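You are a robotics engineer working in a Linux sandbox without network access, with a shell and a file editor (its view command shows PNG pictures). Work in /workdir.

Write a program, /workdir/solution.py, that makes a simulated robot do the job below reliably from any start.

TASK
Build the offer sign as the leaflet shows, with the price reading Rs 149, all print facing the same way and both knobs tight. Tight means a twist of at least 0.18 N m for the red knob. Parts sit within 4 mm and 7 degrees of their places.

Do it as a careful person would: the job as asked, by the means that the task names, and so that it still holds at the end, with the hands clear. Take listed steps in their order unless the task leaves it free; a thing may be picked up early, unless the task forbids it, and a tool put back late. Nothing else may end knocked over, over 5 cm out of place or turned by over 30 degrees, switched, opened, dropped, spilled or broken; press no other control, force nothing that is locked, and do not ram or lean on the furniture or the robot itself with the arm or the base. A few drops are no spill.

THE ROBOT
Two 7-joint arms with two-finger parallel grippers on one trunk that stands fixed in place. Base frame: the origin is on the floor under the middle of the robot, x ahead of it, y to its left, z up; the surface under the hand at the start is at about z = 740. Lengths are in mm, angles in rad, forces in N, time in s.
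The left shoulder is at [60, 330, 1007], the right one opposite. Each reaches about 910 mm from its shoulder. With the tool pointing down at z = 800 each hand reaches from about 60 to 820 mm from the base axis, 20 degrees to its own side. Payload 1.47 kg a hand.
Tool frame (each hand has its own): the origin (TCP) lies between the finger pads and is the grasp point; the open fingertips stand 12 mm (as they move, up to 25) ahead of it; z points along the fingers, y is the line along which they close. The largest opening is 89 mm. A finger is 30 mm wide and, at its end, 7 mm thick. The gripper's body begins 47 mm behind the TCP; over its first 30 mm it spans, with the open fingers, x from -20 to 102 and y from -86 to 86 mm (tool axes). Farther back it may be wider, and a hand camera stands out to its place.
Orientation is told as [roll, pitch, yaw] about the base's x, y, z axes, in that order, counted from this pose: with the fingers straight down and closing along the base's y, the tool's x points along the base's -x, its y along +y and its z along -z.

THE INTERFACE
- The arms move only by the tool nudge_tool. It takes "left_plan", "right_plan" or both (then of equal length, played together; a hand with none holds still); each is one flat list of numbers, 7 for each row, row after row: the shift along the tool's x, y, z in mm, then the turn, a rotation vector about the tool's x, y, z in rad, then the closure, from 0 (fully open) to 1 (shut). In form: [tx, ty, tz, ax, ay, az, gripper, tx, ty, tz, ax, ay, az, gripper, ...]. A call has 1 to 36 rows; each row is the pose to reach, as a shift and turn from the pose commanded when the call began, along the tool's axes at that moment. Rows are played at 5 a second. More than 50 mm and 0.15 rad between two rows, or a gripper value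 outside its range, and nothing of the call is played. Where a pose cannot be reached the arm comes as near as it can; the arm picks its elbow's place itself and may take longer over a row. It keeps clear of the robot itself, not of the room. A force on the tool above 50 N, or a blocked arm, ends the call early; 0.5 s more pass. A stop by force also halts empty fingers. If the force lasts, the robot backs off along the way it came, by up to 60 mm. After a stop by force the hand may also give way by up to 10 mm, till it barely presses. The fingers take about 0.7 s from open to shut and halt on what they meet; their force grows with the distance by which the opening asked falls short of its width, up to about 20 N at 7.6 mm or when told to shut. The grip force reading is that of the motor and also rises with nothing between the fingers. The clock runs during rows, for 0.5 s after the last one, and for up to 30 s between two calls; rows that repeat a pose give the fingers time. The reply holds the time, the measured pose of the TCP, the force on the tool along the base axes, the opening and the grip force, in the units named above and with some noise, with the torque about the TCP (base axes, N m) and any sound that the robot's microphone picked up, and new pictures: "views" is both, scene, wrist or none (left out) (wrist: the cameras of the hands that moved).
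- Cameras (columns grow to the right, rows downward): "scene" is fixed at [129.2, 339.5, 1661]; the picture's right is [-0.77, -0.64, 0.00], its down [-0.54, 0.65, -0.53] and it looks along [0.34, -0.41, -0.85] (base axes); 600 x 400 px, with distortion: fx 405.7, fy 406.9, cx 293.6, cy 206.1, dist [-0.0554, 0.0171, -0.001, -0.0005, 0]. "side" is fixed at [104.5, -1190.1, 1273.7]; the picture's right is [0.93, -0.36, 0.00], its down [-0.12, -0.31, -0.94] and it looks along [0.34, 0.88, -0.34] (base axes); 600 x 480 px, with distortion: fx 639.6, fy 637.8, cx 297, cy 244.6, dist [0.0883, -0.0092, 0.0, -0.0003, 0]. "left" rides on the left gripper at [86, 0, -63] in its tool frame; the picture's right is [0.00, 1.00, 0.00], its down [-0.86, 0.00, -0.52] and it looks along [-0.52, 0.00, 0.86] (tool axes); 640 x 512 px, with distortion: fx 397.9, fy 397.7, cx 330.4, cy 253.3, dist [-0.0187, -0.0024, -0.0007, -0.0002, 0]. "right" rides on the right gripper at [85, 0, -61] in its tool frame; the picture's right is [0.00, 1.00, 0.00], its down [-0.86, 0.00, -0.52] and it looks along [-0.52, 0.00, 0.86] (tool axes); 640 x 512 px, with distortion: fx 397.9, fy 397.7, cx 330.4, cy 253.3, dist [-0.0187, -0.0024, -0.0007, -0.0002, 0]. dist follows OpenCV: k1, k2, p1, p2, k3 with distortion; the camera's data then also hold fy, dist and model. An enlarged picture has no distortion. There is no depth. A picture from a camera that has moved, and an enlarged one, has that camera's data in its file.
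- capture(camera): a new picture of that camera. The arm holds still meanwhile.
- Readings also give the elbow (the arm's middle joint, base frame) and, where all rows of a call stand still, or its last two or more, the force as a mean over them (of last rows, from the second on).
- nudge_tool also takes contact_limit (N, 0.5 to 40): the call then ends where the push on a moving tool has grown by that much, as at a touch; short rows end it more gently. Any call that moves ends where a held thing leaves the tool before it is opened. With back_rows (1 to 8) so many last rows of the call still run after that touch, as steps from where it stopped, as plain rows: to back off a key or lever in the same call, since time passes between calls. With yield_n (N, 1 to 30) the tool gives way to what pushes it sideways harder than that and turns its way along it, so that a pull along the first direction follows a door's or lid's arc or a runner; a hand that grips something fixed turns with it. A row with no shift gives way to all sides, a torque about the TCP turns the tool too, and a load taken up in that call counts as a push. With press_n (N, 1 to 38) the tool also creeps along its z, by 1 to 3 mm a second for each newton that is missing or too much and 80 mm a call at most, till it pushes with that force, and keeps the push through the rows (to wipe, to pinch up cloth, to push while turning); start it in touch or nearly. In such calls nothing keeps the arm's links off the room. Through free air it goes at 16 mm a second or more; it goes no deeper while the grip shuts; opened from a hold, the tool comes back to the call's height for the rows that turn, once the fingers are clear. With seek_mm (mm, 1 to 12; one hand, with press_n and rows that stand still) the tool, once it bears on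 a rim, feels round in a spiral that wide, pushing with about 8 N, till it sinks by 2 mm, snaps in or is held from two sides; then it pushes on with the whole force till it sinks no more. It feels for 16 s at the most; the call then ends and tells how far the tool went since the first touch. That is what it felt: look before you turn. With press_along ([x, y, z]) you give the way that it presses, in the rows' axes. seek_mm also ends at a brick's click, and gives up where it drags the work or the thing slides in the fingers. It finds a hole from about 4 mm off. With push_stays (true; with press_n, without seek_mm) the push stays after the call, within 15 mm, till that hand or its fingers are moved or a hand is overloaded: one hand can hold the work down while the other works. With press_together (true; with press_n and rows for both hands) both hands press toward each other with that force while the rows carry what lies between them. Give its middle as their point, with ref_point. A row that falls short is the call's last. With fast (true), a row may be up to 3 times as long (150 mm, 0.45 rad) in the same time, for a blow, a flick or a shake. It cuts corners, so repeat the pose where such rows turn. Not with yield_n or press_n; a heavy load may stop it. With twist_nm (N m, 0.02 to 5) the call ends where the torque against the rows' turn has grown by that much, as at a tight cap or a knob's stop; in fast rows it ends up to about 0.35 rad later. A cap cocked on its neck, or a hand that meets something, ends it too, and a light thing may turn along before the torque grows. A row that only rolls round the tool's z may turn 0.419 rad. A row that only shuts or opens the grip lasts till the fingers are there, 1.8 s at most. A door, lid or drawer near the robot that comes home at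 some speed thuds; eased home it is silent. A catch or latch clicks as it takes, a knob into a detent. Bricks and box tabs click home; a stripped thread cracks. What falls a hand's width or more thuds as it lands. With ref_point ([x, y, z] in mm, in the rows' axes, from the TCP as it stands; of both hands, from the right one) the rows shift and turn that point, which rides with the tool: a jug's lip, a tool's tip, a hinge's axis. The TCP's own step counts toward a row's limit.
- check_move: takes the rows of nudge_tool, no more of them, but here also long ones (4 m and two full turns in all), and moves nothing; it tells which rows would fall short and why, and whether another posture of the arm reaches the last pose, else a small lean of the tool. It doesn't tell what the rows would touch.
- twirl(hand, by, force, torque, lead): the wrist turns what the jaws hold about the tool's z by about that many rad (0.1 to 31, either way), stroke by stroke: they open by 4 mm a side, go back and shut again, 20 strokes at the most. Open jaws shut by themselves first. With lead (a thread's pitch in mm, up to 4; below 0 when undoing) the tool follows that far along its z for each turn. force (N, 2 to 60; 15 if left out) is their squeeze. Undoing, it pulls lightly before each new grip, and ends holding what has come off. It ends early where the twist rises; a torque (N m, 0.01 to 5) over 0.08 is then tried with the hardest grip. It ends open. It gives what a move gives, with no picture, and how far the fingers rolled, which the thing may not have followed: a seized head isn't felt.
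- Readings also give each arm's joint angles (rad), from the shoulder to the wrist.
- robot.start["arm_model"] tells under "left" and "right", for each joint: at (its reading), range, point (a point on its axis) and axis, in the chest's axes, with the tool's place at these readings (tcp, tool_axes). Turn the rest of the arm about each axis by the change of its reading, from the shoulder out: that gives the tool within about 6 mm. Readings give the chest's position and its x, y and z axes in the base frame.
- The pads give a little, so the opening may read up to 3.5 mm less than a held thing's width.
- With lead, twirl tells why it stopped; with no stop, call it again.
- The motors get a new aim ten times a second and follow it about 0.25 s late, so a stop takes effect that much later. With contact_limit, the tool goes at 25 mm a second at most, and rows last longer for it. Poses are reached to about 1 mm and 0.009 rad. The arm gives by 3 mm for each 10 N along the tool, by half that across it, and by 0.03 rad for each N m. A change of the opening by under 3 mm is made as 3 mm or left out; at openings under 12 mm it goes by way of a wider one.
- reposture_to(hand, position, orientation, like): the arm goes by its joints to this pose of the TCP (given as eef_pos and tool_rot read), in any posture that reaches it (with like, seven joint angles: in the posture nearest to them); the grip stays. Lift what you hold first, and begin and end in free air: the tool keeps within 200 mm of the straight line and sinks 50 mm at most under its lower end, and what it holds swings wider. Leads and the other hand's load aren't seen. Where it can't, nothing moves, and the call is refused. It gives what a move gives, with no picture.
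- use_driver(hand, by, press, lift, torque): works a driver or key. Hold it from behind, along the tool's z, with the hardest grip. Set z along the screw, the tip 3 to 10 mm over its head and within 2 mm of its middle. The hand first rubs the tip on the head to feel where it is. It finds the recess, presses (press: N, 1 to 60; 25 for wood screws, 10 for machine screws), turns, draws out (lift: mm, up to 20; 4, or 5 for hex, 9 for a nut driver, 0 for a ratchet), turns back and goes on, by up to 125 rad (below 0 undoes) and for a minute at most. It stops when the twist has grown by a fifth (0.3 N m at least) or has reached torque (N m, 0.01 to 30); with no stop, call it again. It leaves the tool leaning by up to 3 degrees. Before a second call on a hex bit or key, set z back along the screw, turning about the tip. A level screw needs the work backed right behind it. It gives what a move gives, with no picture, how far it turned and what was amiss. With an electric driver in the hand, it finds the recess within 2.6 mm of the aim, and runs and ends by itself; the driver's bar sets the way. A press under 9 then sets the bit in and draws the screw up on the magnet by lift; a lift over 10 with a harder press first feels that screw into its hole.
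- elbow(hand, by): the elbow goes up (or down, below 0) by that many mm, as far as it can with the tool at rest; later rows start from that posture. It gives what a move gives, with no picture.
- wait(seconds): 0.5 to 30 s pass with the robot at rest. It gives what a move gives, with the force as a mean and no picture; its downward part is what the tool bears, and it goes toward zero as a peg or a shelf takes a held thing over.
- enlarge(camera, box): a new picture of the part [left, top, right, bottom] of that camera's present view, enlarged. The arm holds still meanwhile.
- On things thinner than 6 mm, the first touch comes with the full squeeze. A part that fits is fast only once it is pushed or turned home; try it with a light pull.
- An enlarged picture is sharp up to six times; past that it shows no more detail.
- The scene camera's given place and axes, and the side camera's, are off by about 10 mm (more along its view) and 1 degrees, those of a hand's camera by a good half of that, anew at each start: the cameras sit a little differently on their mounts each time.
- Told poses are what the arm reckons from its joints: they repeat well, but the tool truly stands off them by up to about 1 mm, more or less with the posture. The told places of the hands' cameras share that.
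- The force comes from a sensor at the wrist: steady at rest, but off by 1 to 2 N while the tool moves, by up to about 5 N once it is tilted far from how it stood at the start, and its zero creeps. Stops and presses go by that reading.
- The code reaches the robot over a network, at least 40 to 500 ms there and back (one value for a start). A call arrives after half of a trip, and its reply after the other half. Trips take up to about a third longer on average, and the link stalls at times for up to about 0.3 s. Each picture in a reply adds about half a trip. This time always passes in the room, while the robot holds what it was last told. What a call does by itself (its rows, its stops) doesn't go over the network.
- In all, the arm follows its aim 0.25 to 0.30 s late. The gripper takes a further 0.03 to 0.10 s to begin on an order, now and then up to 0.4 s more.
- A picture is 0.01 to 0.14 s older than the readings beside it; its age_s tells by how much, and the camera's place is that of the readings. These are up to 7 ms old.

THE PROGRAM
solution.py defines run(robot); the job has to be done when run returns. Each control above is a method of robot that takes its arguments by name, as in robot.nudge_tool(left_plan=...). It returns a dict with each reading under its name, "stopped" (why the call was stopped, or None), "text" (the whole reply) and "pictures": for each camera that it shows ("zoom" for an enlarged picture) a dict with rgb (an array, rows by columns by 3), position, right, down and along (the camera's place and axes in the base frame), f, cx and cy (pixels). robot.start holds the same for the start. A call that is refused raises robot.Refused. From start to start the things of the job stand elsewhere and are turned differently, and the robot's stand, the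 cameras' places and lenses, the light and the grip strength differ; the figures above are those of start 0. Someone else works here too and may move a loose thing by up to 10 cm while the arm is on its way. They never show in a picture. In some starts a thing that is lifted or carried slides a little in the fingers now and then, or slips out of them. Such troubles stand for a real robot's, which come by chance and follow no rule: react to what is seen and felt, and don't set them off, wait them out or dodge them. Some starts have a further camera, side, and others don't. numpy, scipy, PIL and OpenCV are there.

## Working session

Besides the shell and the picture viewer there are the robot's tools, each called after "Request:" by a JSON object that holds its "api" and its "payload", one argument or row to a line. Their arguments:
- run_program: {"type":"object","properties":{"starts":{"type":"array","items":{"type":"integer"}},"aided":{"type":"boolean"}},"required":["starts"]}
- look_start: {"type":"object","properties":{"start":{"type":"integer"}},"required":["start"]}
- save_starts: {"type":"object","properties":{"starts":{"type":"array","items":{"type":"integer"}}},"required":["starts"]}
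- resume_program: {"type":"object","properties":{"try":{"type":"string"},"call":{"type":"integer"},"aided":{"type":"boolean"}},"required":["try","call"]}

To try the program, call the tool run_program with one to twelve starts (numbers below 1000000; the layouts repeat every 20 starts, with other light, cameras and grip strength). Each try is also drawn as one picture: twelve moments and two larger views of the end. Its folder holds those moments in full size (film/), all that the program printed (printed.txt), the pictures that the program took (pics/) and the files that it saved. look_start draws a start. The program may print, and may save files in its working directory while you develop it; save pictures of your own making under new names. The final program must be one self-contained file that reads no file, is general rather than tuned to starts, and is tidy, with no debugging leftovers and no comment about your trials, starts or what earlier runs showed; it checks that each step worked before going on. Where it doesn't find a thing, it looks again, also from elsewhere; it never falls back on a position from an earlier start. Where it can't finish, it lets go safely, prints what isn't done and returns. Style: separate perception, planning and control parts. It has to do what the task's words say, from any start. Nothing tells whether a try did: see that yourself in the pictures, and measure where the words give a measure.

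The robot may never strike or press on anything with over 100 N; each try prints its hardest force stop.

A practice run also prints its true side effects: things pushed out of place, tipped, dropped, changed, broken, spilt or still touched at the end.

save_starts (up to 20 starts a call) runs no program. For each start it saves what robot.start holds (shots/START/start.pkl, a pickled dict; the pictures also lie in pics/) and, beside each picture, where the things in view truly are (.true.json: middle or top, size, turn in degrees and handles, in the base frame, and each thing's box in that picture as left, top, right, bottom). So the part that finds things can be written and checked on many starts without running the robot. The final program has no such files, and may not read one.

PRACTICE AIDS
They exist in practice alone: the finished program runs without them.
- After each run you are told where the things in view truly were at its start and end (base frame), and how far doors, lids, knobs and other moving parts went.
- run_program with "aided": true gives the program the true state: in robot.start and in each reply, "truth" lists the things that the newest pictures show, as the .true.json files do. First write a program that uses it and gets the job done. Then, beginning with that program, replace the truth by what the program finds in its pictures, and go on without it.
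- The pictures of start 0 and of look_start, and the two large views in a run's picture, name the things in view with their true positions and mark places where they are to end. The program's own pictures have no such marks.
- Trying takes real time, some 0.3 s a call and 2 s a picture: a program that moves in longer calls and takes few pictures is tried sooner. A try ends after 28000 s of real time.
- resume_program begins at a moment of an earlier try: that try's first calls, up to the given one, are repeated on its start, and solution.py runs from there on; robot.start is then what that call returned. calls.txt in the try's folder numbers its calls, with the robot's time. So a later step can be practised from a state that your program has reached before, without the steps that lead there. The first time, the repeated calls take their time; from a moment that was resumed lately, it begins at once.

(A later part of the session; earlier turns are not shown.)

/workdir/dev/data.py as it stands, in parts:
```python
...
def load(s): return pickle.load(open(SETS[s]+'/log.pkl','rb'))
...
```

```bash
cd /workdir && cat src/g_job.py | head -330
```

```text
from f_control import *

# =============================================================================
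# Control: the job
# =============================================================================

# The leaflet's steps: the part, what it is fitted to, and where.
STEPS = [
    *(("post", "foot", (x, 0, PLATE_TOP)) for x in (-SPAN, SPAN)),
    ("price rail", "foot", (0, 0, COLLAR_TOP)),
    *((text, "price rail", (x, 0, 6)) for text, x in POCKETS.items()),
    ("top rail", "foot", (0, 0, SHOULDER)),
    *(("knob", "top rail", (x, 0, STUD_TOP - SHOULDER - 4.8)) for x in (-SPAN, SPAN)),
    ("poster", "top rail", (0, 0, RAIL_TOP - SHOULDER)),
]
# Where to try a part on its hole, in units of the hole's capture.
PECKS = [np.zeros(3)] + [radius * turn(EZ, angle) @ EY for radius, angles in (
    (1, (0, 180, 60, 240, 120, 300)), (1.9, (90, 270, 30, 210, 150, 330, 0, 180))) for angle in angles]


class Unfinished(Exception):
    """The job can't go on."""


# Besides plain setbacks, pictures that show nothing of use can upset the sums.
TROUBLES = Setback, ValueError, cv2.error


class Job:
    """Builds the sign, with one arm at work and the other out of the way."""

    def __init__(self, robot):
        readings = dict(robot.start)
        self.arms = {hand: Arm(robot, hand, readings) for hand in ("left", "right")}
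        self.arm = self.arms["left"]
        self.scene = Scene()
        self.spurned, self.pulled, self.searched = [], [], []

    # ----- arms

    def park(self, arm):
        arm.travel(pose((330, 480 * arm.side, 1080), tool_axes(90 * arm.side)), self.scene.obstacles())
        if arm.contortion > 0.6:
            arm.unwind()

    def use(self, arm):
        """Makes an arm the working one. An arm whose joints are winding toward their ends starts afresh."""
        if arm is not self.arm or arm.contortion > 1.5:
            self.park(self.arm)
        self.arm = arm

    def nearer_arm(self, place):
        return self.arms["left" if place[1] > 0 else "right"]

    def back_off(self, by=STANDOFF):
        self.arm.shift_to(self.arm.reach.drawn_in(standoff(self.arm.aim, by)), 25)

    # ----- looking

    def look_at(self, target, yaw, elevation, distance_to, leeway=75):
        """A list of the one view that comes nearest to the wish; empty if there is no place to look from."""
        arm, obstacles = self.arm, self.scene.obstacles()
        T = viewpoint(arm.reach, np.array(target, float), yaw, elevation, distance_to, obstacles, arm.cargo, leeway)
        if T is None:
            return []
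        arm.travel(T, obstacles, OPEN)
        return [arm.look()]

    def look_round(self, target, distance_to, elevation=62):
        """Views of a place from both sides."""
        bearing = heading(target - self.arm.reach.shoulder)
        twists = (60, 300) if self.arm.twist < 180 else (300, 60)
        return [view for twist in twists for view in self.look_at(target, bearing + twist, elevation, distance_to, 30)]

    def sweep(self, ahead):
        """Views of the whole table from both hands."""
        views = []
        for arm in sorted(self.arms.values(), key=lambda arm: arm is not self.arm):
            self.use(arm)
            own = []
            for aside, yaw, distance_to in ((140, 15, 500), (320, 50, 440), (300, 305, 440)):
                own += self.look_at((ahead, aside * arm.side, TABLE), yaw * arm.side, 62, distance_to)
            if arm.camera.table_colour is None:
                arm.camera.table_colour = table_colour(own)
            views += own
        return views

    def survey(self):
        """Finds the foot, calibrates both cameras on it, and finds the parts."""
        scene, views = self.scene, []
        for arm in self.arms.values():
            arm.raise_elbow()
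        self.park(self.arms["right"])
        for ahead in (590, 470, 700, 590):
            views = views[-12:] + self.sweep(ahead)
            sightings = agreeing([sighting for view in views[-6:] for sighting in foot_sightings(view)])
            if not sightings:
                continue
            scene.foot = Body("foot", level(max(sightings, key=lambda sighting: sighting[1].support)[1].pose))
            scene.table = Table(views, scene.foot)
            for arm in sorted(self.arms.values(), key=lambda arm: arm is not self.arm):
                self.use(arm)
                close = [view for yaw, elevation in ((275, 70), (20, 55), (75, 75))
                         for view in self.look_at(scene.foot.middle, yaw * arm.side, elevation, 320)]
                own = [sighting for sighting in sightings if sighting[0].camera is arm.camera]
                own += [found for view in close for found in foot_sightings(view)]
                taken = [view for view in views + close if view.camera is arm.camera]
                foot = calibrate(arm.camera, agreeing(own), taken)
                if foot is None:
                    break
                scene.foot.pose, views = foot, views + close
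            else:
                scene.table = Table(views, scene.foot)
                scene.take_stock(views)
                return
        raise Unfinished("the foot isn't to be found")

    def find_sign(self):
        """Measures the foot anew, wherever it has got to."""
        scene = self.scene
        for distance_to in (330, 440, 520):
            views = self.look_round(scene.foot.middle, distance_to)
            if views and scene.follow_sign(views, 6):
                return
            sightings = agreeing([sighting for view in views for sighting in foot_sightings(view)])
            if sightings:
                scene.move_sign(level(sightings[-1][1].pose))
        raise Unfinished("the foot isn't to be found")

    def search(self, place):
        """Takes stock round a place, from other viewpoints if it has been searched before."""
        target = np.array([*place[:2], TABLE + 20])
        again = sum(np.linalg.norm(target - other) < 30 for other in self.searched)
        self.searched.append(target)
        self.use(self.nearer_arm(place))
        views = self.look_round(target, *((400, 62), (380, 74), (360, 52))[again % 3])
        if len(views) > 1:
            self.scene.take_stock(views)

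    def read(self, part):
        """Looks at a block or the price rail until its front is known."""
        scene, views = self.scene, list(part.views)
        self.use(self.nearer_arm(part.middle))
        bearing = heading(part.middle - self.arm.reach.shoulder)
        if part.pose[:3, 1] @ (turn(EZ, bearing) @ EX - 2 * EZ) < 0:
            part.pose = part.pose @ HALF_TURN
        prints = scene.study(part, views)
        for aside in (0, 20, -20):
            inward = part.pose[:3, 1]
            if part.read or inward[2] > 0.6:
                break
            yaw = heading(inward) + aside if inward[2] > -0.6 else bearing + 60 * self.arm.side + 3 * aside
            fresh = self.look_at(part.middle, yaw, 45 if inward[2] > -0.6 else 65, 280, 45)
            views += fresh
            prints = scene.study(part, views)
            if prints == [None, None] and not part.read:
                part.pose = part.pose @ HALF_TURN
            for other in scene.loose:
                if fresh and other.kind == "block" and not other.read and other is not part:
                    scene.study(other, other.views + fresh)
        if not part.read and prints != [None, ""] and part.pose[2, 2] > -0.5:
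            scene.loose.remove(part)
        part.read = True

    def find(self, kind):
        """Loose parts of a kind, or else blocks that may be it; looks further afield until there is one."""
        scene = self.scene
        places = [scene.foot.middle + (0, aside, 0) for aside in (-280, 280, 0)]
        places += [(x, y) for x in (450, 700) for y in (-130, -400, 130, 400)]
        for place in [None, *places]:
            if place is not None:
                self.search(place)
            for part in sorted(scene.loose, key=lambda part: part.middle[0]):
                if family(part.kind) == family(kind) and not part.read and all(
                        other.kind != kind or not other.read for other in scene.loose):
                    self.read(part)
            for wanted in (kind, family(kind)):
                parts = [part for part in scene.loose if part.kind == wanted and part.read]
                if parts:
                    return parts
        raise Unfinished(f"the {kind} isn't to be found")

    def lose(self, part):
        """Looks for a part that isn't where it was thought to be."""
        if part in self.scene.loose:
            self.scene.loose.remove(part)
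        self.search(part.middle)

    # ----- drawing things near

    def draw_foot_near(self):
        """Slides the foot over the table until both hands reach both of its sockets."""
        scene, reaches = self.scene, {hand: arm.reach for hand, arm in self.arms.items()}
        for _ in range(4):
            if workable(scene.foot.pose, reaches.values(), scene.table.clutter, 682):
                return
            plan = plan_drag(scene.foot.pose, reaches, scene.room(scene.foot), scene.obstacles(scene.foot),
                             scene.table.clutter)
            if plan is None:
                return
            hand, grasp, poses = plan
            self.use(self.arms[hand])
            arm = self.arm
            arm.travel(standoff(poses[0] @ grasp.tool), scene.obstacles(), grasp.opening)
            if scene.follow_sign([arm.look()]) and gap(scene.foot.pose, poses[0])[0] < 8:
                tools = [scene.foot.pose @ inverse(poses[0]) @ T @ grasp.tool for T in poses]
                arm.shift_to(standoff(tools[0]))
                if not arm.line(tools[0], contact_limit=6):
                    arm.set_fingers(0)
                    if abs(arm.opening - grasp.width) < 4:
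                        arm.play(tools[1:], contact_limit=22)
                        scene.move_sign(level(arm.tool @ inverse(grasp.tool)))
                    arm.set_fingers(grasp.opening)
                self.back_off()
            self.find_sign()

    def draw_tray_near(self, part):
        """Pulls the tray of a part that lies too far off a little nearer, once at most; tells whether it tried."""
        scene, arm = self.scene, self.nearer_arm(part.middle)
        tray, far = scene.table.tray_under(part), np.linalg.norm((part.middle - arm.reach.shoulder)[:2]) > 690
        plan = far and tray and tray not in self.pulled and plan_pull(arm.reach, tray, scene.obstacles(tray))
        if not plan:
            return False
        tool, shift = plan
        self.use(arm)
        arm.travel(standoff(tool), scene.obstacles(), 36)
        if not arm.line(tool, contact_limit=5):
            arm.set_fingers(0)
            if not arm.empty:
                self.pulled.append(tray)
                arm.line(shifted(tool, shift), 10, contact_limit=10)
                scene.move_tray(tray, difference(arm.tool, tool)[:3] * (1, 1, 0))
            arm.set_fingers(36)
        self.back_off()
        return True

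    # ----- picking and setting down

    def line_up(self, part, grasp):
        """Brings the open fingers over a part, looks at it from there, and returns the pose in which to grasp it."""
        arm, scene = self.arm, self.scene
        views = [view for view in part.views if view.camera is arm.camera][-3:]
        if part.kind == "poster":
            # The hand sees it edge-on, and wouldn't notice if its tray had moved along it.
            views = self.look_at(part.middle, heading(part.pose[:3, 1]), 50, 280, 60)
        for _ in range(3):
            expected = grasp_pose(part, grasp)
            if len(views) < 2:
                views = views + self.look_at(part.middle, attitude(expected)[1] + 70, 55, 260, 135)
            arm.travel(standoff(expected), scene.obstacles(), grasp.opening)
            if not scene.follow_part(part, views + [arm.look()]):
                self.lose(part)
                raise Setback(f"the {part.kind} has moved")
            views, tool = part.views[:-1], grasp_pose(part, grasp)
            if np.all(np.less(gap(tool, expected), (5, 5))):
                break
        arm.play([*between(arm.aim, standoff(tool)), standoff(tool)])
        return tool

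    def pick(self, part, grasp):
        """Grasps and lifts a part. A grasp that fails stays on the list of those not to be tried again."""
        arm, scene = self.arm, self.scene
        self.spurned.append(grasp_pose(part, grasp))
        tool = self.spurned[-1] = self.line_up(part, grasp)
        if arm.line(tool, contact_limit=6) and gap(arm.tool, tool)[0] > 4:
            raise Setback(f"the fingers met something at the {part.kind}")
        rest = arm.wrench()
        arm.set_fingers(0)
        if arm.empty or not 0.6 * grasp.width - 3 < arm.opening < 1.2 * grasp.width + 3:
            arm.set_fingers(grasp.opening)
            self.back_off()
            self.lose(part)
            raise Setback(f"the fingers didn't close on the {part.kind}")
        scene.loose.remove(part)
        grip = inverse(arm.tool) @ tool @ inverse(grasp.held)
        arm.hold(part, shifted(grip, (inverse(grasp.held)[1, 3] - grip[1, 3]) * EY), grasp.opening)
        low, obstacles = arm.aim, scene.obstacles()
        arm.shift_to(raised(low, 18), 4)
        if (rest - arm.wrench())[2] > (0.95 if part.kind == "poster" else 1.7):
            arm.line(low, 4, contact_limit=8)
            arm.let_go()
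            scene.loose.append(part)
            raise Setback(f"the {part.kind} doesn't come free")
        self.spurned.pop()
        lifts = [height for height in range(34, 140, 15)
                 if clearance(raised(low, height), arm.opening, obstacles, arm.cargo) > 6]
        arm.shift_to(raised(low, min(lifts, default=34)), 15)
        self.check_grip(arm.look())

    def check_grip(self, view):
        """Updates how the held part sits in the fingers. The poster shows edge-on only."""
        arm = self.arm
        if arm.empty:
            raise Setback(f"the {arm.load.kind} has slipped out")
        if arm.load.kind != "poster":
            follow_held(arm.load, view, self.scene.bodies(), arm.pads)
            arm.grip = inverse(arm.tool) @ arm.load.pose

    def set_down(self, goal):
        """Stands the held part on the bare table, as upright as it can, and if possible ready to go to its goal."""
        arm, scene, part = self.arm, self.scene, self.arm.load
        grasp, obstacles = arm.grasp, scene.obstacles()
        T = plan_set_down(arm.reach, part, grasp, goal, scene.room(), obstacles)
        if T is None:
            raise Unfinished(f"there is no room for the {part.kind}")
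        arm.travel(raised(T, 45) @ grasp.held, obstacles)
        self.check_grip(arm.look())
        arm.shift_to(raised(T, 12 if arm.firm else 45) @ inverse(arm.grip))
        arm.line(T @ inverse(arm.grip), 4, contact_limit=4)
        arm.let_go(arm.opening + SLACK)
        arm.shift_to(standoff(arm.aim, 20), 5)
        self.back_off(40)
        scene.loose.append(part)
        part.pose, part.read = settled(part, part.pose), part.kind != "block"
        views = self.look_round(part.middle, 280)
        if not (views and scene.follow_part(part, views) and part.support > 0.62
                and rests(part, scene.bodies(part), scene.table)):
            self.lose(part)

    def take_anyhow(self, part):
        """Picks up a part that can't be fitted from where it lies."""
        obstacles, options = self.scene.obstacles(part), []
        for arm in self.arms.values():
            for cost, grasp in pick_options(arm.reach, part, self.untried(part, passing_grasps(part)), obstacles):
                rotation, drop = righted(part, grasp)
                options.append((cost - 12 * rotation[2, 2] + 0.3 * drop, arm, grasp))
        if not options:
            self.spurned.clear()
            self.lose(part)
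            raise Setback(f"the {part.kind} can't be grasped")
```

```bash
cd /workdir && cat src/g_job.py | tail -n +331
```

```text
        _, arm, grasp = min(options, key=lambda option: option[0])
        self.use(arm)
        self.pick(part, grasp)

    def untried(self, part, grasps):
        return [grasp for grasp in grasps if grasp and not any(
            np.all(np.less(gap(grasp_pose(part, grasp), T), (8, 10))) for T in self.spurned)]

    # ----- fitting

    def sight(self, host):
        """Measures the sign and the held part from where the hand is, and tells whether the sign shows."""
        view, scene = self.arm.look(), self.scene
        self.check_grip(view)
        if not scene.follow_sign([view]):
            return False
        if host is not scene.foot:
            result = follow(host, [view], scene.bodies(), host.centred, (1.0, 1.0, 0.2), (0.2, 0.1, 0.5), 2.5)
            if result.support > 0.45:
                host.pose = result.pose
        return True

    def missed_ends(self, push, host):
        """Which ends of the held part stand on something. For a rail, the point at which the push acts tells."""
        point = self.arm.tool[:3, 3] + 1000 * np.cross(EZ, push[3:]) / max(push[2], 1)
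        along = (point - self.arm.load.middle) @ host.pose[:3, 0]
        return (along < 45, along > -45) if "rail" in self.arm.load.kind else (True, True)

    def square_up(self, goal):
        """Stands the poster on the ledge beside its slot; that levels it, and tells how far it has slid."""
        arm, ledge, clear = self.arm, goal @ pose((0, 9, 0)), HANDLING["poster"].clear
        above = raised(ledge, clear) @ inverse(arm.grip)
        arm.shift_to(raised(arm.aim, above[2, 3] - arm.aim[2, 3]))
        arm.shift_to(above)
        if arm.line(raised(above, -clear - 12), 4, contact_limit=6):
            arm.grip = inverse(arm.tool) @ raised(arm.load.pose, ledge[2, 3] - arm.load.bottom)
        arm.shift_to(raised(ledge, clear) @ inverse(arm.grip))

    def insert(self, host, seat):
        """Tries the held part on its hole, seats it and lets go; tells whether it went in.

        Each end of the part that misses is tried at the next of the pecks.
        """
        arm, way = self.arm, HANDLING[self.arm.load.kind]
        tries = [0, 0]

        def tool_at(height):
            first, second = (PECKS[count] * way.capture for count in tries)
            nudge = pose((first + second) / 2, turn(EZ, np.degrees((second[1] - first[1]) / (2 * SPAN))))
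            return raised(host.pose @ nudge @ seat, height) @ inverse(arm.grip)

        self.use(arm)
        arm.travel(tool_at(way.clear), self.scene.obstacles())
        if not self.sight(host):
            self.find_sign()
            arm.travel(tool_at(way.clear), self.scene.obstacles())
            self.sight(host)
        if way.clear > way.entry + 20:
            arm.shift_to(tool_at(way.clear))
            if arm.line(tool_at(way.entry + 10), contact_limit=5):
                if arm.load.kind != "poster":
                    return False
                self.square_up(host.pose @ seat)
            self.sight(host)
        while arm.firm and max(tries) < len(PECKS):
            arm.shift_to(tool_at(way.entry + 6))
            rest = arm.wrench()
            blocked = arm.line(tool_at(way.entry - 4.2), 4, contact_limit=22)
            push, slide = arm.wrench() - rest, arm.tool[2, 3] - tool_at(way.entry)[2, 3]
            if slide > 2.5:
                arm.grip = inverse(arm.tool) @ raised(arm.load.pose, -slide)
            elif not blocked and push[2] < 1.8 and np.linalg.norm(push[3:]) < 0.2:
                if way.entry > 5:
                    arm.line(tool_at(0.3), 10, contact_limit=8)
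                if arm.tool[2, 3] < tool_at(way.home)[2, 3]:
                    if way.skew:
                        arm.line(arm.aim @ arm.grip @ pose(rotation=turn(EZ, way.skew)) @ inverse(arm.grip))
                    arm.let_go()
                    return True
                push = np.r_[EZ, 0, 0, 0]
            missed = self.missed_ends(push, host)
            arm.line(raised(arm.aim, tool_at(way.entry + 10)[2, 3] - arm.aim[2, 3]), 10)
            tries = np.add(tries, missed)
            if arm.load.kind == "poster":
                self.square_up(host.pose @ seat)
            self.sight(host)
        return False

    def confirm(self, part):
        """Checks from two sides that a part sits where it should; if not, it no longer counts as fitted."""
        arm, scene, way = self.arm, self.scene, HANDLING[part.kind]
        self.back_off(max(STANDOFF, way.clear if part.kind == "price rail" else 0))
        views, yaw = [arm.look()], attitude(arm.aim)[1] + (70 if arm.twist < 180 else -70)
        self.use(arm)
        views += self.look_at(part.middle, yaw, 52, 260, 135)
        scene.follow_sign(views)
        result = follow(part, views, scene.bodies(), part.centred, 1.5, (1.5, 1, 1) if "rail" in part.kind else 2)
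        seen = Body(part.kind, result.pose, part.shape)
        if result.support > 0.4 and np.linalg.norm(seen.middle - part.middle) < 4 and lean(seen.pose) < 6:
            if "rail" in part.kind:
                part.pose = level(seen.pose, part.pose[2, 3])
            return True
        scene.fitted.remove(part)
        if result.support > 0.55:
            part.pose, part.views = result.pose, views
            scene.loose.append(part)
        else:
            self.lose(part)
        raise Setback(f"the {part.kind} isn't seated")

    def tighten(self, knob, rail):
        """Runs a knob down in quick strokes, and draws it tight in small steps."""
        obstacles = self.scene.obstacles(knob, rail)
        plans = [(*plan_strokes(arm.reach, knob, rail, obstacles), arm) for arm in self.arms.values()]
        _, tool_at, arm = min(plans, key=lambda plan: plan[0] + 2 * (plan[2] is not self.arm))
        self.use(arm)

        def arc(end):
            start = wrap(heading(arm.aim[:3, 1]) - heading(tool_at(0)[:3, 1]))
            return [tool_at(angle) for angle in np.linspace(start, end, int(abs(end - start) / 8.2) + 2)[1:]]

        def torque():
            push = arm.wrench() - rest
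            return push[5] + np.cross(arm.tool[:3, 3] - knob.middle, push[:3])[2] / 1000

        def take_hold():
            rows = [arm.aim, *arc(STROKE), tool_at(STROKE), tool_at(STROKE)]
            arm.play(rows, [1 - 34 / OPEN] * (len(rows) - 1) + [1.0])
            if not 22 < arm.opening < 31:
                raise Setback("the knob isn't between the fingers")

        def draw_tight():
            peak = 0
            for angle in np.arange(STROKE - 3, -STROKE - 1, -3):
                arm.play([tool_at(angle)])
                now = torque()
                peak = max(peak, now)
                if now > 0.27 or peak > 0.2 and now < peak - 0.03:
                    break
            return peak

        arm.travel(raised(tool_at(0), 30), self.scene.obstacles(), 38)
        if arm.line(tool_at(0), contact_limit=6):
            raise Setback("the fingers met something at the knob")
        rest, snug, peaks = arm.wrench(), False, [0]
        for _ in range(45):
            take_hold()
            if snug:
                peaks.append(draw_tight())
                snug = peaks[-1] > 0.09
            else:
                snug = arm.play(arc(-STROKE), twist_nm=0.12) or torque() > 0.09
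            if peaks[-1] > 0.27 or sum(peak > 0.2 for peak in peaks) > 1 or sum(peak > 0.15 for peak in peaks) > 3:
                break
        arm.set_fingers(36)
        self.back_off()
        if max(peaks) < 0.19:
            raise Setback("the knob doesn't tighten")
        knob.pose = pose((*knob.pose[:2, 3], TABLE + RAIL_TOP), knob.pose[:3, :3])

    def recover(self):
        """Gets the working hand clear after a setback."""
        arm = self.arm
        arm.call("wait", seconds=1)
        if not arm.load:
            arm.set_fingers(max(arm.opening, min(arm.opening + 12, 50)))
        with suppress(Setback):
            self.back_off(35)

    def trace_slip(self, goal):
        """Opens the fingers from which a part has slipped. Right over its seat, it may have dropped in."""
        part = self.arm.load
        self.arm.let_go()
        if np.linalg.norm((part.pose - goal)[:2, 3]) < 8:
            part.pose = goal
            self.scene.fitted.append(part)
        else:
            self.lose(part)

    def fetch(self, kind, goal):
        """Picks up a part of a kind, if possible so that it can be seated at the goal."""
        parts, plans = self.find(kind), []
        for part, arm in itertools.product(parts, self.arms.values()):
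            if part.kind == kind:
                cost, grasp = plan_fitting(arm.reach, part, self.untried(part, fitting_grasps(part)), goal,
                                           self.scene.obstacles(part))
                plans.append((cost + 0.5 * (arm is not self.nearer_arm(part.middle)), arm, part, grasp))
        _, arm, part, grasp = min(plans, key=lambda plan: plan[0], default=[None] * 4)
        if grasp:
            self.use(arm)
            self.pick(part, grasp)
        elif not self.draw_tray_near(parts[0]):
            self.take_anyhow(parts[0])

    def install(self, kind, host_kind, place):
        """One attempt at one of the leaflet's steps, from wherever the last attempt ended."""
        scene, seat = self.scene, pose(place)
        host = next(body for body in [scene.foot, *scene.fitted] if body.kind == host_kind)
        if self.arm.load and self.arm.empty:
            self.trace_slip(host.pose @ seat)
        for part in scene.fitted:
            if part.kind == kind and gap(part.pose, host.pose @ seat)[0] < 20:
                return self.confirm(part)
        if not self.arm.load:
            self.fetch(kind, host.pose @ seat)
        part = self.arm.load
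        if not part:
            return False
        cost, yaw = plan_seating(self.arm.reach, part, self.arm.grasp, host.pose @ seat, scene.obstacles())
        if part.kind == kind and cost < np.inf and self.arm.firm:
            if self.insert(host, seat @ pose(rotation=turn(EZ, yaw))):
                part.pose = host.pose @ seat
                scene.fitted.append(part)
                return self.confirm(part)
            self.back_off(HANDLING[kind].clear)
        if kind != "poster":
            self.set_down(host.pose @ seat)
        return False

    def tighten_last(self):
        self.tighten(self.scene.fitted[-1], next(body for body in self.scene.fitted if body.kind == "top rail"))

    def inspect(self):
        """Looks the finished sign over from both sides."""
        views = self.look_round(self.scene.foot.middle + 90 * EZ, 340, 42)
        if not (views and self.scene.follow_sign(views)):
            self.find_sign()
            return False
        missing = [part.kind for part in self.scene.fitted if self.scene.is_lacking(part, views)]
        if missing:
            raise Unfinished(f"the sign lacks the {' and the '.join(missing)}")
        return True

    def withdraw(self):
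        """Puts down whatever is held, and takes the hand away."""
        arm = self.arm
        if arm.empty:
            arm.load = None
        with suppress(*TROUBLES, Unfinished):
            if arm.load:
                self.recover()
                self.set_down(self.scene.foot.pose)
        with suppress(*TROUBLES):
            if arm.load:
                arm.line(raised(arm.aim, TABLE - arm.load.bottom), contact_limit=4)
                arm.let_go()
                self.back_off()
        with suppress(*TROUBLES, Unfinished):
            self.persist(self.park, self.arm)

    def persist(self, action, *arguments):
        """Repeats an action until it says that it is done."""
        reason, setback = "nothing came of it", False
        for _ in range(14):
            try:
                if setback:
                    self.recover()
                setback = False
                if action(*arguments) is not False:
                    return
            except TROUBLES as trouble:
                reason, setback = str(trouble), True
        raise Unfinished(reason)

    def build(self):
        """Does the job, and returns a report."""
        tasks = [("find the parts", self.survey), ("draw the foot near", self.draw_foot_near)]
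        for step in STEPS:
            tasks.append((f"fit the {step[0]}", self.install, *step))
            if step[0] == "knob":
                tasks.append(("tighten the knob", self.tighten_last))
        tasks.append(("check the sign", self.inspect))
        report = "The sign is built."
        for number, (_, *action) in enumerate(tasks):
            try:
                self.persist(*action)
            except Unfinished as reason:
                report = f"Stopped, as {reason}. Not done: {', '.join(task[0] for task in tasks[number:])}."
                break
        self.withdraw()
        return report


def run(robot):
    print(Job(robot).build())
```

```bash
cd /workdir && cat src/f_control.py; cat src/b_parts.py
```

```text
from e_plan import *

# =============================================================================
# Control: one arm
# =============================================================================


class Setback(Exception):
    """A step didn't go as planned."""


class Arm:
    """One arm with its gripper and camera, and the part that it holds."""

    def __init__(self, robot, hand, readings):
        self.robot, self.hand, self.readings = robot, hand, readings
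        self.side = 1 if hand == "left" else -1
        shoulder = np.array(readings["arm_model"][hand]["point"][0]) @ np.array(readings["chest axes"])
        self.reach = Reach(readings["chest position"] + shoulder)
        self.camera = Camera(readings["pictures"][hand], self.tool)
        self.aim, self.closure = self.tool, 0.0
        self.load = self.grip = self.width = self.release = None

    def reading(self, name):
        return np.array(self.readings[f"{self.hand}_{name}"])

    @property
    def tool(self):
        rotation = Rotation.from_euler("xyz", self.reading("tool_rot")).as_matrix()
        return pose(self.reading("eef_pos"), rotation @ TOOL_DOWN)

    @property
    def opening(self):
        return float(np.clip(self.reading("gripper_width"), 0, OPEN))

    @property
    def empty(self):
        return self.opening < 0.3

    @property
    def firm(self):
        """Whether the fingers still hold the part by the faces on which they closed."""
        return abs(self.opening - self.width) < 3

    @property
    def pads(self):
        """A frame between the pads, with y along their closing and z as nearly downward as can be."""
        tool = self.tool @ pose((0, 0, fingertip(self.opening) - 12))
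        return pose(tool[:3, 3], np.c_[np.cross(tool[:3, 1], approach(tool)), tool[:3, 1], approach(tool)])

    @property
    def twist(self):
        return 180 + self.side * np.degrees(self.reading("joint angles")[6])

    @property
    def cargo(self):
        return self.load and (self.load.shape, self.grip)

    @property
    def grasp(self):
        return Grasp(inverse(self.grip), inverse(self.grip), self.opening, self.release)

    def call(self, control, **arguments):
        try:
            reply = getattr(self.robot, control)(**arguments)
        except self.robot.Refused as refusal:
            raise Setback(f"{control} was refused: {refusal}") from refusal
        self.readings.update(reply)
        return reply

    def play(self, poses, closures=None, **options):
        """Plays poses as rows, and returns why the arm stopped early, or None."""
        closures = closures or [self.closure] * len(poses)
        for first in range(0, len(poses), 18):
            batch = list(zip(poses, closures))[first:first + 18]
            rows = [np.r_[difference(inverse(self.aim) @ T, np.eye(4)), closure] for T, closure in batch]
            reply = self.call("nudge_tool", **{f"{self.hand}_plan": np.ravel(rows).tolist()}, **options)
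            self.aim, self.closure = batch[-1]
            short = "out of reach" in reply["text"] and np.any(np.greater(gap(self.tool, self.aim), (3, 1.5)))
            stopped = reply["stopped"] or ("out of reach" if short else None)
            if stopped:
                self.aim = self.tool
            if self.load:
                self.load.pose = self.tool @ self.grip
            if stopped:
                return stopped
        return None

    def line(self, goal, step=ROW_SHIFT, **options):
        return self.play([*between(self.aim, goal, step), goal], **options)

    def glide(self, poses):
        """Plays poses through free air, and learns how the arm comes to rest off its aim."""
        stopped = self.play(poses)
        if stopped:
            raise Setback(f"the {self.hand} arm stopped: {stopped}")
        self.aim = stepped(self.aim, 0.4 * difference(self.tool, self.aim))

    def shift_to(self, goal, step=ROW_SHIFT):
        self.glide([*between(self.aim, goal, step), goal])

    def travel(self, goal, obstacles, opening=None):
        """Goes to a pose by a clear route; empty fingers take the opening on the way."""
        if self.load or opening is None:
            opening = self.opening
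        poses = route(self.reach, self.aim, self.twist, goal, max(opening, self.opening), obstacles, self.cargo)
        if poses is None:
            raise Setback(f"there is no clear way for the {self.hand} hand")
        if not self.load:
            self.closure = 1 - opening / OPEN
        self.glide(poses or [goal])

    def set_fingers(self, opening):
        self.play([self.aim], [1 - opening / OPEN])

    def hold(self, part, grip, release):
        self.load, self.grip, self.width, self.release = part, grip, self.opening, release

    def let_go(self, opening=None):
        self.load = None
        self.set_fingers(opening or self.release)

    def wrench(self):
        """The mean force and torque on the resting tool."""
        self.call("wait", seconds=0.5)
        return np.r_[self.reading("wrist_force"), self.reading("wrist_torque")]

    def look(self):
        self.call("wait", seconds=0.5)
        picture = self.call("capture", camera=self.hand)["pictures"][self.hand]
        return View(picture, self.camera, self.tool, self.opening, self.load)

    def raise_elbow(self):
        self.call("elbow", hand=self.hand, by=150)
        self.aim = self.tool

    @property
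    def plain_joints(self):
        """Roughly, the joint angles of the plain elbow-up posture at the present pose."""
        bearing = np.radians(heading(self.reach.wrist(self.tool)))
        return self.reading("joint angles") * (0, 0, 0, 1, 0, 0, 1) + (-self.side * bearing, 0, 0, 0, 0, 1.4, 0)

    @property
    def contortion(self):
        return np.abs(self.reading("joint angles") - self.plain_joints)[[0, 2, 4]].max()

    def unwind(self):
        try:
            self.call("reposture_to", hand=self.hand, position=self.reading("eef_pos").tolist(),
                      orientation=self.reading("tool_rot").tolist(), like=self.plain_joints.tolist())
        except Setback:
            self.raise_elbow()
        self.aim = self.tool
from a_geom import *

# =============================================================================
# The parts. Each has its origin under its middle, z up and its print toward -y.
# =============================================================================

TABLE = 740.0
SPAN = 100.0
# Heights above the table in the finished sign.
PLATE_TOP, SOCKET_TOP, COLLAR_TOP, SHOULDER, RAIL_TOP, STUD_TOP = 12, 34, 66.6, 147, 157, 168
BLOCK_WIDTHS = {"Rs": 44, "1": 30, "4": 38, "9": 39, "5": 40, "7": 37}
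POCKETS = {"Rs": -59.7, "1": -18.6, "4": 19.4, "9": 61.9}
LABEL_Y = -36.1
STARS = np.arange(-60, 61, 30)
# The strokes of each block's print, as lines through points (x, z) of its face.
STROKES = {
    "Rs": [[(-16, 23), (-16, 52), (-6, 52), (-1, 48), (-1, 42), (-6, 38), (-16, 38)], [(-9, 38), (-1, 23)],
           [(14, 39), (10, 41), (6, 38), (7, 34), (14, 30), (15, 26), (10, 23), (6, 25)]],
    "1": [[(0, 18), (0, 59)]],
    "4": [[(-12, 59), (-12, 38), (12, 38)], [(12, 59), (12, 18)]],
    "9": [[(12, 38), (-12, 38), (-12, 59), (12, 59), (12, 18), (-12, 18)]],
    "5": [[(12, 59), (-12, 59), (-12, 38), (12, 38), (12, 18), (-12, 18)]],
    "7": [[(-12, 59), (12, 59), (12, 18)]],
}


def foot_shape():
    shape = Shape("dark")
    shape.block(250, 100, 0, PLATE_TOP, radius=3)
    for x in (-SPAN, SPAN):
        shape.block(22.8, 22.8, PLATE_TOP, SOCKET_TOP, radius=0.4, x=x)
        shape.rectangle(x, 0, SOCKET_TOP, 16.5, 16.5)
    shape.rectangle(0, LABEL_Y, PLATE_TOP + 0.6, 131, 19.1)
    shape.marks = "dark", lattice((-118, -20, PLATE_TOP), (118, 44, PLATE_TOP), 12)
    return shape


def post_shape():
    shape = Shape(None, symmetry=4)
    shape.block(11.9, 11.9, 0, 135, radius=0.5)
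    shape.block(20.8, 20.8, 49.4, 54.6, radius=0.4)
    shape.solid((-2.2, -2.2, 135), (2.2, 2.2, 155))
    shape.rod(3, 136, 154)
    shape.circle(0, 156, 2)
    shape.marks = "white", np.vstack([lattice((-8, -8, 53), (8, 8, 53), 16), lattice((-3, -3, 135), (3, 3, 135), 6)])
    return shape


def price_rail_shape():
    shape = Shape("red")
    shape.block(226, 25.9, 0, 16, radius=0.5)
    for x in (-SPAN, SPAN):
        shape.rectangle(x, 0, 16, 15, 15)
        shape.rectangle(x, 0, 0, 15, 15, up=-1)
    for x in POCKETS.values():
        shape.rectangle(x, 0, 16, 21.5, 11.5)
    return shape


def top_rail_shape():
    shape = Shape("black", symmetry=2)
    shape.block(226, 26, 0, 9.8, radius=0.5)
    shape.block(161, 10, 9.8, 26, radius=0.3)
    shape.rectangle(0, 0, 26, 156, 4.5)
    for x in (-SPAN, SPAN):
        shape.circle(x, 9.8, 3.5)
    return shape


def block_shape(width):
    shape = Shape("white")
    shape.block(width, 19.9, 10, 66, radius=0.8)
    shape.block(20, 10, 0, 10, radius=0.5)
    return shape


def knob_shape():
    shape = Shape("red", symmetry=10)
    shape.prism(10, 14.06, 5, 16)
    shape.circle(0, 16, 3.3)
    shape.rod(7.8, 0, 5)
    for half in ((13.2, 4.3), (11.0, 8.2), (4.3, 13.2)):
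        shape.solid((-half[0], -half[1], 5), (*half, 16))
    shape.solid((-5.5, -5.5, 0), (5.5, 5.5, 5))
    return shape


def poster_shape():
    """Its lower edge is left out, as a slot hides that."""
    shape = Shape(None)
    shape.block(150, 1.2, 0, 70)
    shape.edge((-75, -0.6, 52), (75, -0.6, 52), -EY)
    shape.edges = shape.edges[shape.edges[:, 2] > 18]
    shape.marks = "yellow", lattice((-66, 0, 29), (66, 0, 47), 20)
    return shape


def tray_shape(length, width):
    shape = Shape(None)
    x, y = length / 2, width / 2
    for low, high in (((-x, -y), (x, 4 - y)), ((-x, y - 4), (x, y)), ((-x, -y), (4 - x, y)), ((x - 4, -y), (x, y))):
        shape.solid((*low, 8), (*high, 14))
    return shape


def jaws_shape():
    """The outline of the open fingers as the hand's camera sees it, in the tool frame."""
    shape = Shape(None)
    shape.solid((-1, -1, -1), (1, 1, 1))
    for side in (1, -1):
        shape.edge((15, 52.6 * side, 3), (15, 52.6 * side, 10), EX, side * EY)
        shape.edge((15, 48.6 * side, 11), (15, 51.6 * side, 11), EX, EZ)
        shape.edge((13, 44.6 * side, 10.55), (-12, 44.6 * side, 10.55), -side * EY, EZ)
        shape.edge((-14, 44.6 * side, 8.5), (-14, 44.6 * side, -3.5), -side * EY, -EX)
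    shape.marks = "black", lattice((0, -48, 0), (0, 48, 0), 96)
    return shape


SHAPES = {"jaws": jaws_shape(), "foot": foot_shape(), "post": post_shape(), "price rail": price_rail_shape(),
          "top rail": top_rail_shape(), "knob": knob_shape(), "poster": poster_shape(),
          "block": block_shape(38), **{text: block_shape(width) for text, width in BLOCK_WIDTHS.items()}}


@dataclass(eq=False)
class Body:
    """A thing in the room, the views that it was found in, and whether its front is known."""
    kind: str
    pose: np.ndarray
    shape: Shape = None
    views: list = field(default_factory=list)
    support: float = 0.0
    read: bool = False

    def __post_init__(self):
        self.shape = self.shape or SHAPES[self.kind]

    @property
    def middle(self):
        return apply(self.pose, self.shape.middle)

    @property
    def centred(self):
        return pose(self.middle, self.pose[:3, :3])

    @property
    def bottom(self):
        return apply(self.pose, self.shape.corners)[:, 2].min()

    @property
    def top(self):
        return apply(self.pose, self.shape.corners)[:, 2].max()


def fingertip(opening):
    """How far the fingertips stand ahead of the TCP."""
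    return np.sqrt(55 ** 2 - (opening / 2 - 9) ** 2) - 29.7


def finger_boxes(opening):
    """Both fingers with their links and the palm, in the tool frame."""
    half, tip = opening / 2, fingertip(opening)
    finger = np.array([[(-16, half, tip - 42), (16, half + 7, tip)],
                       [(-9, half + 7, tip - 42), (9, half + 14, tip - 6)],
                       [(-14, half + 1, tip - 62), (14, half + 22, tip - 42)],
                       [(-14, 0.6 * half, tip - 95), (14, 0.74 * half + 53.5, tip - 52)]])
    mirrored = np.sort(finger * (1, -1, 1), axis=1)
    return np.concatenate([finger, mirrored, [[(-22, -54, -80), (22, 54, -47)]]])


def hand_boxes(opening):
    """The whole hand with its wrist and camera, in the tool frame."""
    rest = [[(-38, -54, -150), (38, 54, -80)], [(-45, -45, -290), (45, 45, -150)],
            [(70, -15, -94), (108, 15, -56)], [(30, -7, -130), (80, 7, -80)], [(-60, -20, -116), (-30, 20, -74)]]
    return np.concatenate([finger_boxes(opening), rest])
```

```bash
cd /workdir && cat dev/t2.sh dev/tr.sh dev/drops.py; cat dev/trace.py; cat dev/replay.py
```

```text
#!/bin/bash
# t2.sh run from to: condensed trace
awk -v a=$2 -v b=$3 '$1>=a && $1<=b' /workdir/runs/$1/trace.txt | grep -v "wrench\|park\|unwind\|recover\|search\|lose \|follow foot\|gone?\|set_fingers [1-9]" | sed -E "s/= take_stock.*((${4:-rail})@[^|]*).*/stock \1/" | sed -E 's/ +/ /g' | cut -c1-${5:-150}
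#!/bin/bash
# tr.sh run from to [exclude-regex] [width]: trace lines between two sim times
awk -v a=$2 -v b=$3 '$1>=a && $1<=b' /workdir/runs/$1/trace.txt | grep -v "${4:-NOTHING}" | cut -c1-${5:-170}
# practice harness: lets go of parts over the bare table and checks that they can be fetched again
_SEAT={'top rail':(0,0,SHOULDER),'price rail':(0,0,COLLAR_TOP),'post':(SPAN,0,PLATE_TOP),'knob':(SPAN,0,163),'poster':(0,0,157),**{k:(x,0,72) for k,x in POCKETS.items()}}
def _build(self):
    rnd=np.random.default_rng(int(abs(self.arm.readings['right_eef_pos'][0]*1000+self.arm.readings['pictures']['left']['rgb'].sum()))%2**31)
    self.persist(self.survey); self.persist(self.draw_foot_near); out=[]; scene=self.scene
    for kind in _KINDS:
        goal=scene.foot.pose@pose(_SEAT[kind]); n=[0]
        def get():
            n[0]+=1
            if self.arm.load and self.arm.empty:
                p=self.arm.load; self.arm.let_go(); self.lose(p)
            if not self.arm.load: self.fetch(kind,goal)
            part=self.arm.load
            if not part: return False
            cost,yaw=plan_seating(self.arm.reach,part,self.arm.grasp,goal,scene.obstacles())
            if part.kind==kind and cost<np.inf and self.arm.firm: return True
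            self.set_down(goal); return False
        def drop():
            arm=self.arm; part=arm.load; room=scene.room(); ob=scene.obstacles()
            for i in range(3000):
                xy=np.array([rnd.uniform(430,700),part.middle[1]+rnd.uniform(-300,300)])
                T=resting(part.shape,turn(EZ,rnd.uniform(0,360))@turn(EX,rnd.uniform(-50,50)*('rail' in kind)),xy,TABLE+rnd.uniform(70,150))
                G=T@inverse(arm.grip)
                if xy[1]*arm.side>-60 and map_values(room,apply(T,part.shape.core)).min()>45-i/100 and points_down(G) and pose_cost(arm.reach,G,60,ob,20)<2: break
            arm.travel(G,ob); _t('DROP',_f(part)); arm.let_go(60); arm.call('wait',seconds=1.5); self.lose(part)
        try:
            self.persist(get); self.persist(lambda:drop() if self.arm.load else None); n[0]=0; t0=_ST['clock']
            first=[_f(p) for p in scene.loose if family(p.kind)==family(kind)][-1:]
            self.persist(get); out.append('%s ok %d tries %ds %s'%(kind,n[0],_ST['clock']-t0,first)); _t('GOT',out[-1])
            if kind!=_KINDS[min(len(out),len(_KINDS)-1)] or len(out)==len(_KINDS): self.persist(lambda:self.set_down(goal) if self.arm.load else None)
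        except Unfinished as e:
            out.append('%s FAIL %s'%(kind,e)); _t(out[-1]); self.withdraw()
    return '\n'.join(out)
Job.build=_build
import pickle as _pk, time as _tm, traceback as _tb, os as _os
np.set_printoptions(suppress=True,linewidth=200)
_LOG=[]; _TR=[]; _ST={'clock':0,'pics':0,'depth':0}
def _t(*a):
    _TR.append('%5.0f #%d p%d '%(_ST['clock'],len(_LOG),_ST['pics'])+' '*_ST['depth']+' '.join(str(x) for x in a))
def _f(x):
    if isinstance(x,Body): return '%s@%s y%d l%d'%(x.kind,np.round(x.middle,1).tolist(),heading(x.pose[:3,0]),lean(x.pose))
    if isinstance(x,Grasp): return 'G(%s a%s w%.0f)'%(np.round(x.tool[:3,3]).astype(int).tolist(),np.round(x.tool[:3,2],1).tolist(),x.width)
    if isinstance(x,Arm): return x.hand
    if isinstance(x,View): return 'view'
    if isinstance(x,np.ndarray): return str(np.round(x[:3,3] if x.shape==(4,4) else x,2).tolist())
    if isinstance(x,(list,tuple)): return '['+','.join(_f(y) for y in x[:12])+']'
    if isinstance(x,float): return '%.1f'%x
    return str(x)
def _wrap(cls,name,after=None,before=True):
    fn=getattr(cls,name)
    def w(self,*a,**k):
        if before: _t(name,*map(_f,a))
        _ST['depth']+=1
        try: r=fn(self,*a,**k)
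        except (Setback,Unfinished) as e:
            if not getattr(e,'told',0): _t('!!',type(e).__name__,e); e.told=1; print('%.0fs'%_ST['clock'],name,'!!',e)
            raise
        finally: _ST['depth']-=1
        if after: _t('=',name,after(self,r,*a))
        return r
    setattr(cls,name,w)
for _n in ('survey','draw_foot_near','find_sign','search','read','lose','pick','set_down','take_anyhow','insert','confirm','tighten','recover','install','park','trace_slip','square_up'):
    if hasattr(Job,_n): _wrap(Job,_n)
_wrap(Scene,'take_stock',lambda s,r,*a:' | '.join(_f(b)+' s%.2f'%b.support for b in s.loose),False)
_wrap(Scene,'study',lambda s,r,*a:_f(a[0])+' '+str(r),False)
_wrap(Arm,'wrench',lambda s,r:_f(r)+' at '+_f(s.tool)+' w%.1f'%s.opening,False)
_wrap(Arm,'set_fingers',lambda s,r,o:'%.0f -> %.1f %sN'%(o,s.reading('gripper_width'),s.reading('gripper_force')),False)
_wrap(Arm,'unwind')
_wrap(Job,'inspect')
_fit=fit; _LAST=[None]
def fit(*a,**k):
    _LAST[0]=_fit(*a,**k); return _LAST[0]
_wrap(Scene,'is_lacking',lambda s,r,p,v:'%s %s %s'%(p.kind,r,(lambda x:(round(float(x.sum())),len(x)))(np.concatenate([w.tones_at('red',apply(p.pose,lattice((-12,-6,11.5),(12,6,11.5),3)),s.bodies(),p) for w in v])) if family(p.kind)=='block' else ''),False) if hasattr(Scene,'is_lacking') else 0
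_gone=Scene.is_gone
def _is_gone(s,p,v,*a):
    _LAST[0]=None; r=_gone(s,p,v,*a)
    if r or (p in s.fitted and _LAST[0]): _t('gone?',_f(p),r,'s%.2f c%.2f'%(_LAST[0].support,_LAST[0].colour),np.round(_LAST[0].counts))
    return r
Scene.is_gone=_is_gone
_persist=Job.persist
def _persist2(s,action,*a):
    def act(*b):
        try: return action(*b)
        except (ValueError,cv2.error): _t(_tb.format_exc()); print(_tb.format_exc()[-500:]); raise
    return _persist(s,act,*a)
Job.persist=_persist2
_follow=follow; _FITS=[]
def follow(body,views,others,frame,*a,**k):
    r=_follow(body,views,others,frame,*a,**k); d=difference(inverse(frame)@r.pose@inverse(body.pose)@frame,np.eye(4))
    _t('follow',body.kind,'s%.2f c%.2f'%(r.support,r.colour),np.round(r.shares,2),np.round(r.counts).astype(int),'d',np.round(d[:3],1),np.round(np.degrees(d[3:]),1))
    if _os.environ.get('REPLAY'): _FITS.append((len(_LOG),Body(body.kind,body.pose,body.shape),r,views,body,[Body(o.kind,o.pose,o.shape) for o in others if o is not body]))
    return r
if 'follow_held' in globals():
    _follow_held=follow_held
    def follow_held(part,view,others,pads):
        b=part.pose; _LAST[0]=None; _follow_held(part,view,others,pads); d=difference(inverse(pads)@part.pose@inverse(b)@pads,np.eye(4))
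        _t('follow',part.kind,'s%.2f held n%d'%(_LAST[0].shares[0],_LAST[0].counts[0]),'d',np.round(d[:3],1),np.round(np.degrees(d[3:]),1))
_calibrate=calibrate
def calibrate(camera,sightings,views):
    r=_calibrate(camera,sightings,views); j=jaw_sighting(views); _t('calibrate',len(sightings),_f(r),'jaws %.2f'%j[1].shares[0],np.round(difference(inverse(j[0].tool)@j[1].pose,np.eye(4))[:3],1),np.round(difference(camera.error,np.eye(4))*[1,1,1,1e3,1e3,1e3],1)); return r
_plan_drag=plan_drag
def plan_drag(*a):
    r=_plan_drag(*a); _t('plan_drag',r and (r[0],_f(r[1]),_f(r[2][0]),round(heading(r[2][0][:3,0])),_f(r[2][-1]),round(heading(r[2][-1][:3,0])),len(r[2]))); return r
def _keep(x):
    if not _os.environ.get('REPLAY'):
        with open('rec.part','ab') as f: _pk.dump(x,f)
def _kept():
    if not _LOG: return []
    with open('rec.part','rb') as f: r=[_pk.load(f) for _ in _LOG]
    _os.remove('rec.part'); return r
class _Rec:
    def __init__(s,r): s._r=r; s.start=r.start; s.Refused=r.Refused
    def __getattr__(s,n):
        def c(**k):
            r=getattr(s._r,n)(**k); q={a:b for a,b in r.items() if a!='pictures'}
            q['pictures']={a:{**p,'rgb':cv2.imencode('.png',p['rgb'],[16,1])[1] if not _os.environ.get('REPLAY') else None} for a,p in (r.get('pictures') or {}).items()}
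            _ST['pics']+=len(q['pictures']); _LOG.append(n); _keep((n,k,q)); _ST['clock']=r.get('clock',_ST['clock'])
            std=('clock','left_','right_','chest','text','pictures','truth','left joints','right joints')
            ex=[l for l in r['text'].split('\n') if l.strip() and not l.startswith(std)]
            if n!='capture' and (ex or r.get('stopped')): _t('>>',n,{a:b for a,b in k.items() if 'plan' not in a},' / '.join(ex)[:260])
            return r
        return c
class _Unp(_pk.Unpickler):
    def find_class(s,m,n): return globals()[n] if m.startswith('sol_') else super().find_class(m,n)
    def persistent_load(s,k): return s.robot if k=='robot' else SHAPES[k]
_init=Job.__init__
def _job_init(self,robot):
    globals()['job']=self
    if not robot.start['clock']: return _init(self,robot)
    u=_Unp(open('/workdir/dev/snaps/'+min(_os.listdir('/workdir/dev/snaps'),key=lambda f:abs(float(f[:-4])-robot.start['clock'])),'rb')); u.robot=robot
    where,state=u.load(); self.__dict__.update(state); _ST['clock']=robot.start['clock']
    self.survey=lambda:None; self.pulled=getattr(self,'pulled',[])
    if where!='draw_foot_near': self.draw_foot_near=lambda:None
    if _os.path.exists('/workdir/dev/patch.py'): exec(open('/workdir/dev/patch.py').read(),globals(),{'self':self,'where':where})
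    install,tighten_last,done=self.install,self.tighten_last,len(self.scene.fitted); n=[0]
    def skip(f,late):
        def g(*a):
            if not late and n[0]<done: n[0]+=1; return True
            if late and n[0]<=done and len(self.scene.fitted)==done and not (where=='tighten_last' and n[0]==done): return True
            stop=_os.path.exists('/workdir/dev/stop.txt') and int(open('/workdir/dev/stop.txt').read())
            if not late and stop and len(self.scene.fitted)>=done+stop: raise KeyboardInterrupt
            return f(*a)
        return g
    self.install,self.tighten_last=skip(install,False),skip(tighten_last,True)
Job.__init__=_job_init
_run=run
def run(robot):
    t0=_tm.process_time()
    try: _run(_Rec(robot))
    except KeyboardInterrupt: print('stopped as asked')
    except Exception:
        _t(_tb.format_exc()); print(_tb.format_exc()[-700:])
    finally:
        print('sim %.0fs cpu %.0fs calls %d'%(_ST['clock'],_tm.process_time()-t0,len(_LOG)))
        if not _os.environ.get('REPLAY'):
            open('trace.txt','w').write('\n'.join(_TR)+'\n'); open('sol.py','w').write(open('/workdir/solution.py').read()); _pk.dump((dict(robot.start),_kept()),open('rec.pkl','wb'))
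if _os.path.exists('/workdir/dev/kinds.txt'):
    _KINDS=open('/workdir/dev/kinds.txt').read().strip().split(','); exec(open('/workdir/dev/drops.py').read())
"""replay(run, upto, old): runs the current src (or the run's own sol.py) against recorded replies; returns the module."""
import os,sys,pickle,glob,re,cv2,numpy as np
os.environ['REPLAY']='1'
class End(BaseException): pass
def load_ns(text=None):
    text=text or '\n\n'.join(re.sub(r'^from [a-z]_\w+ import \*\n+','',open(f).read()) for f in sorted(glob.glob('/workdir/src/[a-z]_*.py')))+'\n\nexec(open("/workdir/dev/trace.py").read())\n'
    name='sol_%d'%os.getpid(); open('/tmp/%s.py'%name,'w').write(text); sys.dont_write_bytecode=True
    sys.path.insert(0,'/tmp'); sys.modules.pop(name,None); import importlib; importlib.invalidate_caches(); S=__import__(name); os.remove('/tmp/%s.py'%name); return S
def replay(d,upto=10**9,S=None,old=False,hook=None):
    if not os.path.isdir(d): d=sorted(glob.glob('/workdir/runs/*'+d))[-1]
    start,log=pickle.load(open(d+'/rec.pkl','rb')); S=S or load_ns(old and open(d+'/sol.py').read())
    if hook: hook(S)
    class R:
        class Refused(Exception): pass
        i=0
        def __getattr__(s,n):
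            def c(**k):
                if s.i>=min(upto,len(log)): raise End
                m,_,q=log[s.i]; s.i+=1
                if m!=n: print('diverged at',s.i,m,n); raise End
                return {**q,'pictures':{a:{**p,'rgb':cv2.imdecode(p['rgb'],1)} for a,p in q['pictures'].items()}}
            return c
    r=R(); r.start=start; S.job=S.Job(S._Rec(r))
    try: S.job.build()
    except End: pass
    except S.Unfinished as e: print('unfinished',e)
    return S
def load_snap(clock,S=None):
    S=S or load_ns(); u=S._Unp(open('/workdir/dev/snaps/%s.pkl'%clock,'rb')); u.robot=None
    where,state=u.load(); job=S.Job.__new__(S.Job); job.__dict__.update(state); return S,job
```

```bash
cd /workdir && for r in runs/049_*; do echo $r $(grep -c . $r/calls.txt) ; grep -i -h "leant\|side effect" $r/*.txt | cut -c1-200 | sort | uniq -c | head -5; done; ls runs/049_start206; python - <<'E'
import pickle,numpy as np
np.set_printoptions(precision=2,suppress=True)
import glob
s=pickle.load(open(sorted(glob.glob('shots/*/start.pkl'))[0],'rb'))
for k,v in s['arm_model']['left'].items(): print(k,np.array(v).round(2).tolist())
print(s['left_elbow'],s['left_eef_pos'])
E
```

```text
runs/049_start200 388
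      1   629 #270 p53   >> nudge_tool {} the left forearm leant on something, up to 4 N
      1   631 #271 p53  >> nudge_tool {} the left forearm leant on something, up to 5 N
runs/049_start201 427
runs/049_start202 638
      1   313 #144 p29  >> nudge_tool {} the left forearm leant on something, up to 4 N
runs/049_start203 272
runs/049_start204 471
runs/049_start205 275
runs/049_start206 366
      1   478 #230 p44  >> nudge_tool {} the left forearm leant on something, up to 35 N / stops so far: 1 / stopped in row 17 (left hand): the arm was blocked (forearm on something outside); the commanded po
      1   480 #231 p44  >> wait {'seconds': 1} the left forearm leant on something, up to 8 N / stops so far: 1
      1   481 #232 p44  >> nudge_tool {} the left forearm leant on something, up to 8 N / stops so far: 1
      1   485 #233 p44  >> nudge_tool {} the left forearm leant on something, up to 45 N / hardest press of base, trunk or arm so far: 44 N / stops so far: 1
      1   488 #236 p45  >> nudge_tool {} the left forearm leant on something, up to 7 N / hardest press of base, trunk or arm so far: 44 N / stops so far: 1
runs/049_start207 635
runs/049_start208 812
runs/049_start209 297
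runs/049_start210 228
runs/049_start212 274
calls.txt
film
film.png
pics
printed.txt
rec.pkl
sol.py
solution.py
trace.txt
at [0.76, -0.3, -0.12, 2.0, -0.04, 1.43, -2.49]
range [[-3.05, 3.05], [-2.02, 2.06], [-3.05, 3.05], [-0.05, 3.16], [-3.05, 3.05], [-1.66, 3.11], [-3.05, 3.05]]
point [[60.0, 330.0, 0.0], [60.0, 330.0, 0.0], [-2.9, 389.9, 279.8], [37.4, 360.1, 295.3], [317.2, 150.1, 325.9], [317.2, 150.1, 325.9], [377.7, 103.9, 229.0]]
axis [[0.0, 0.0, -1.0], [0.69, 0.72, 0.0], [0.21, -0.2, -0.96], [0.6, 0.8, -0.04], [-0.79, 0.6, 0.13], [0.61, 0.8, -0.0], [-0.0, 0.0, 1.0]]Traceback (most recent call last):
  File "<stdin>", line 5, in <module>
numpy._core._exceptions._UFuncOutputCastingError: Cannot cast ufunc 'multiply' output from dtype('float64') to dtype('bool') with casting rule 'same_kind'
```

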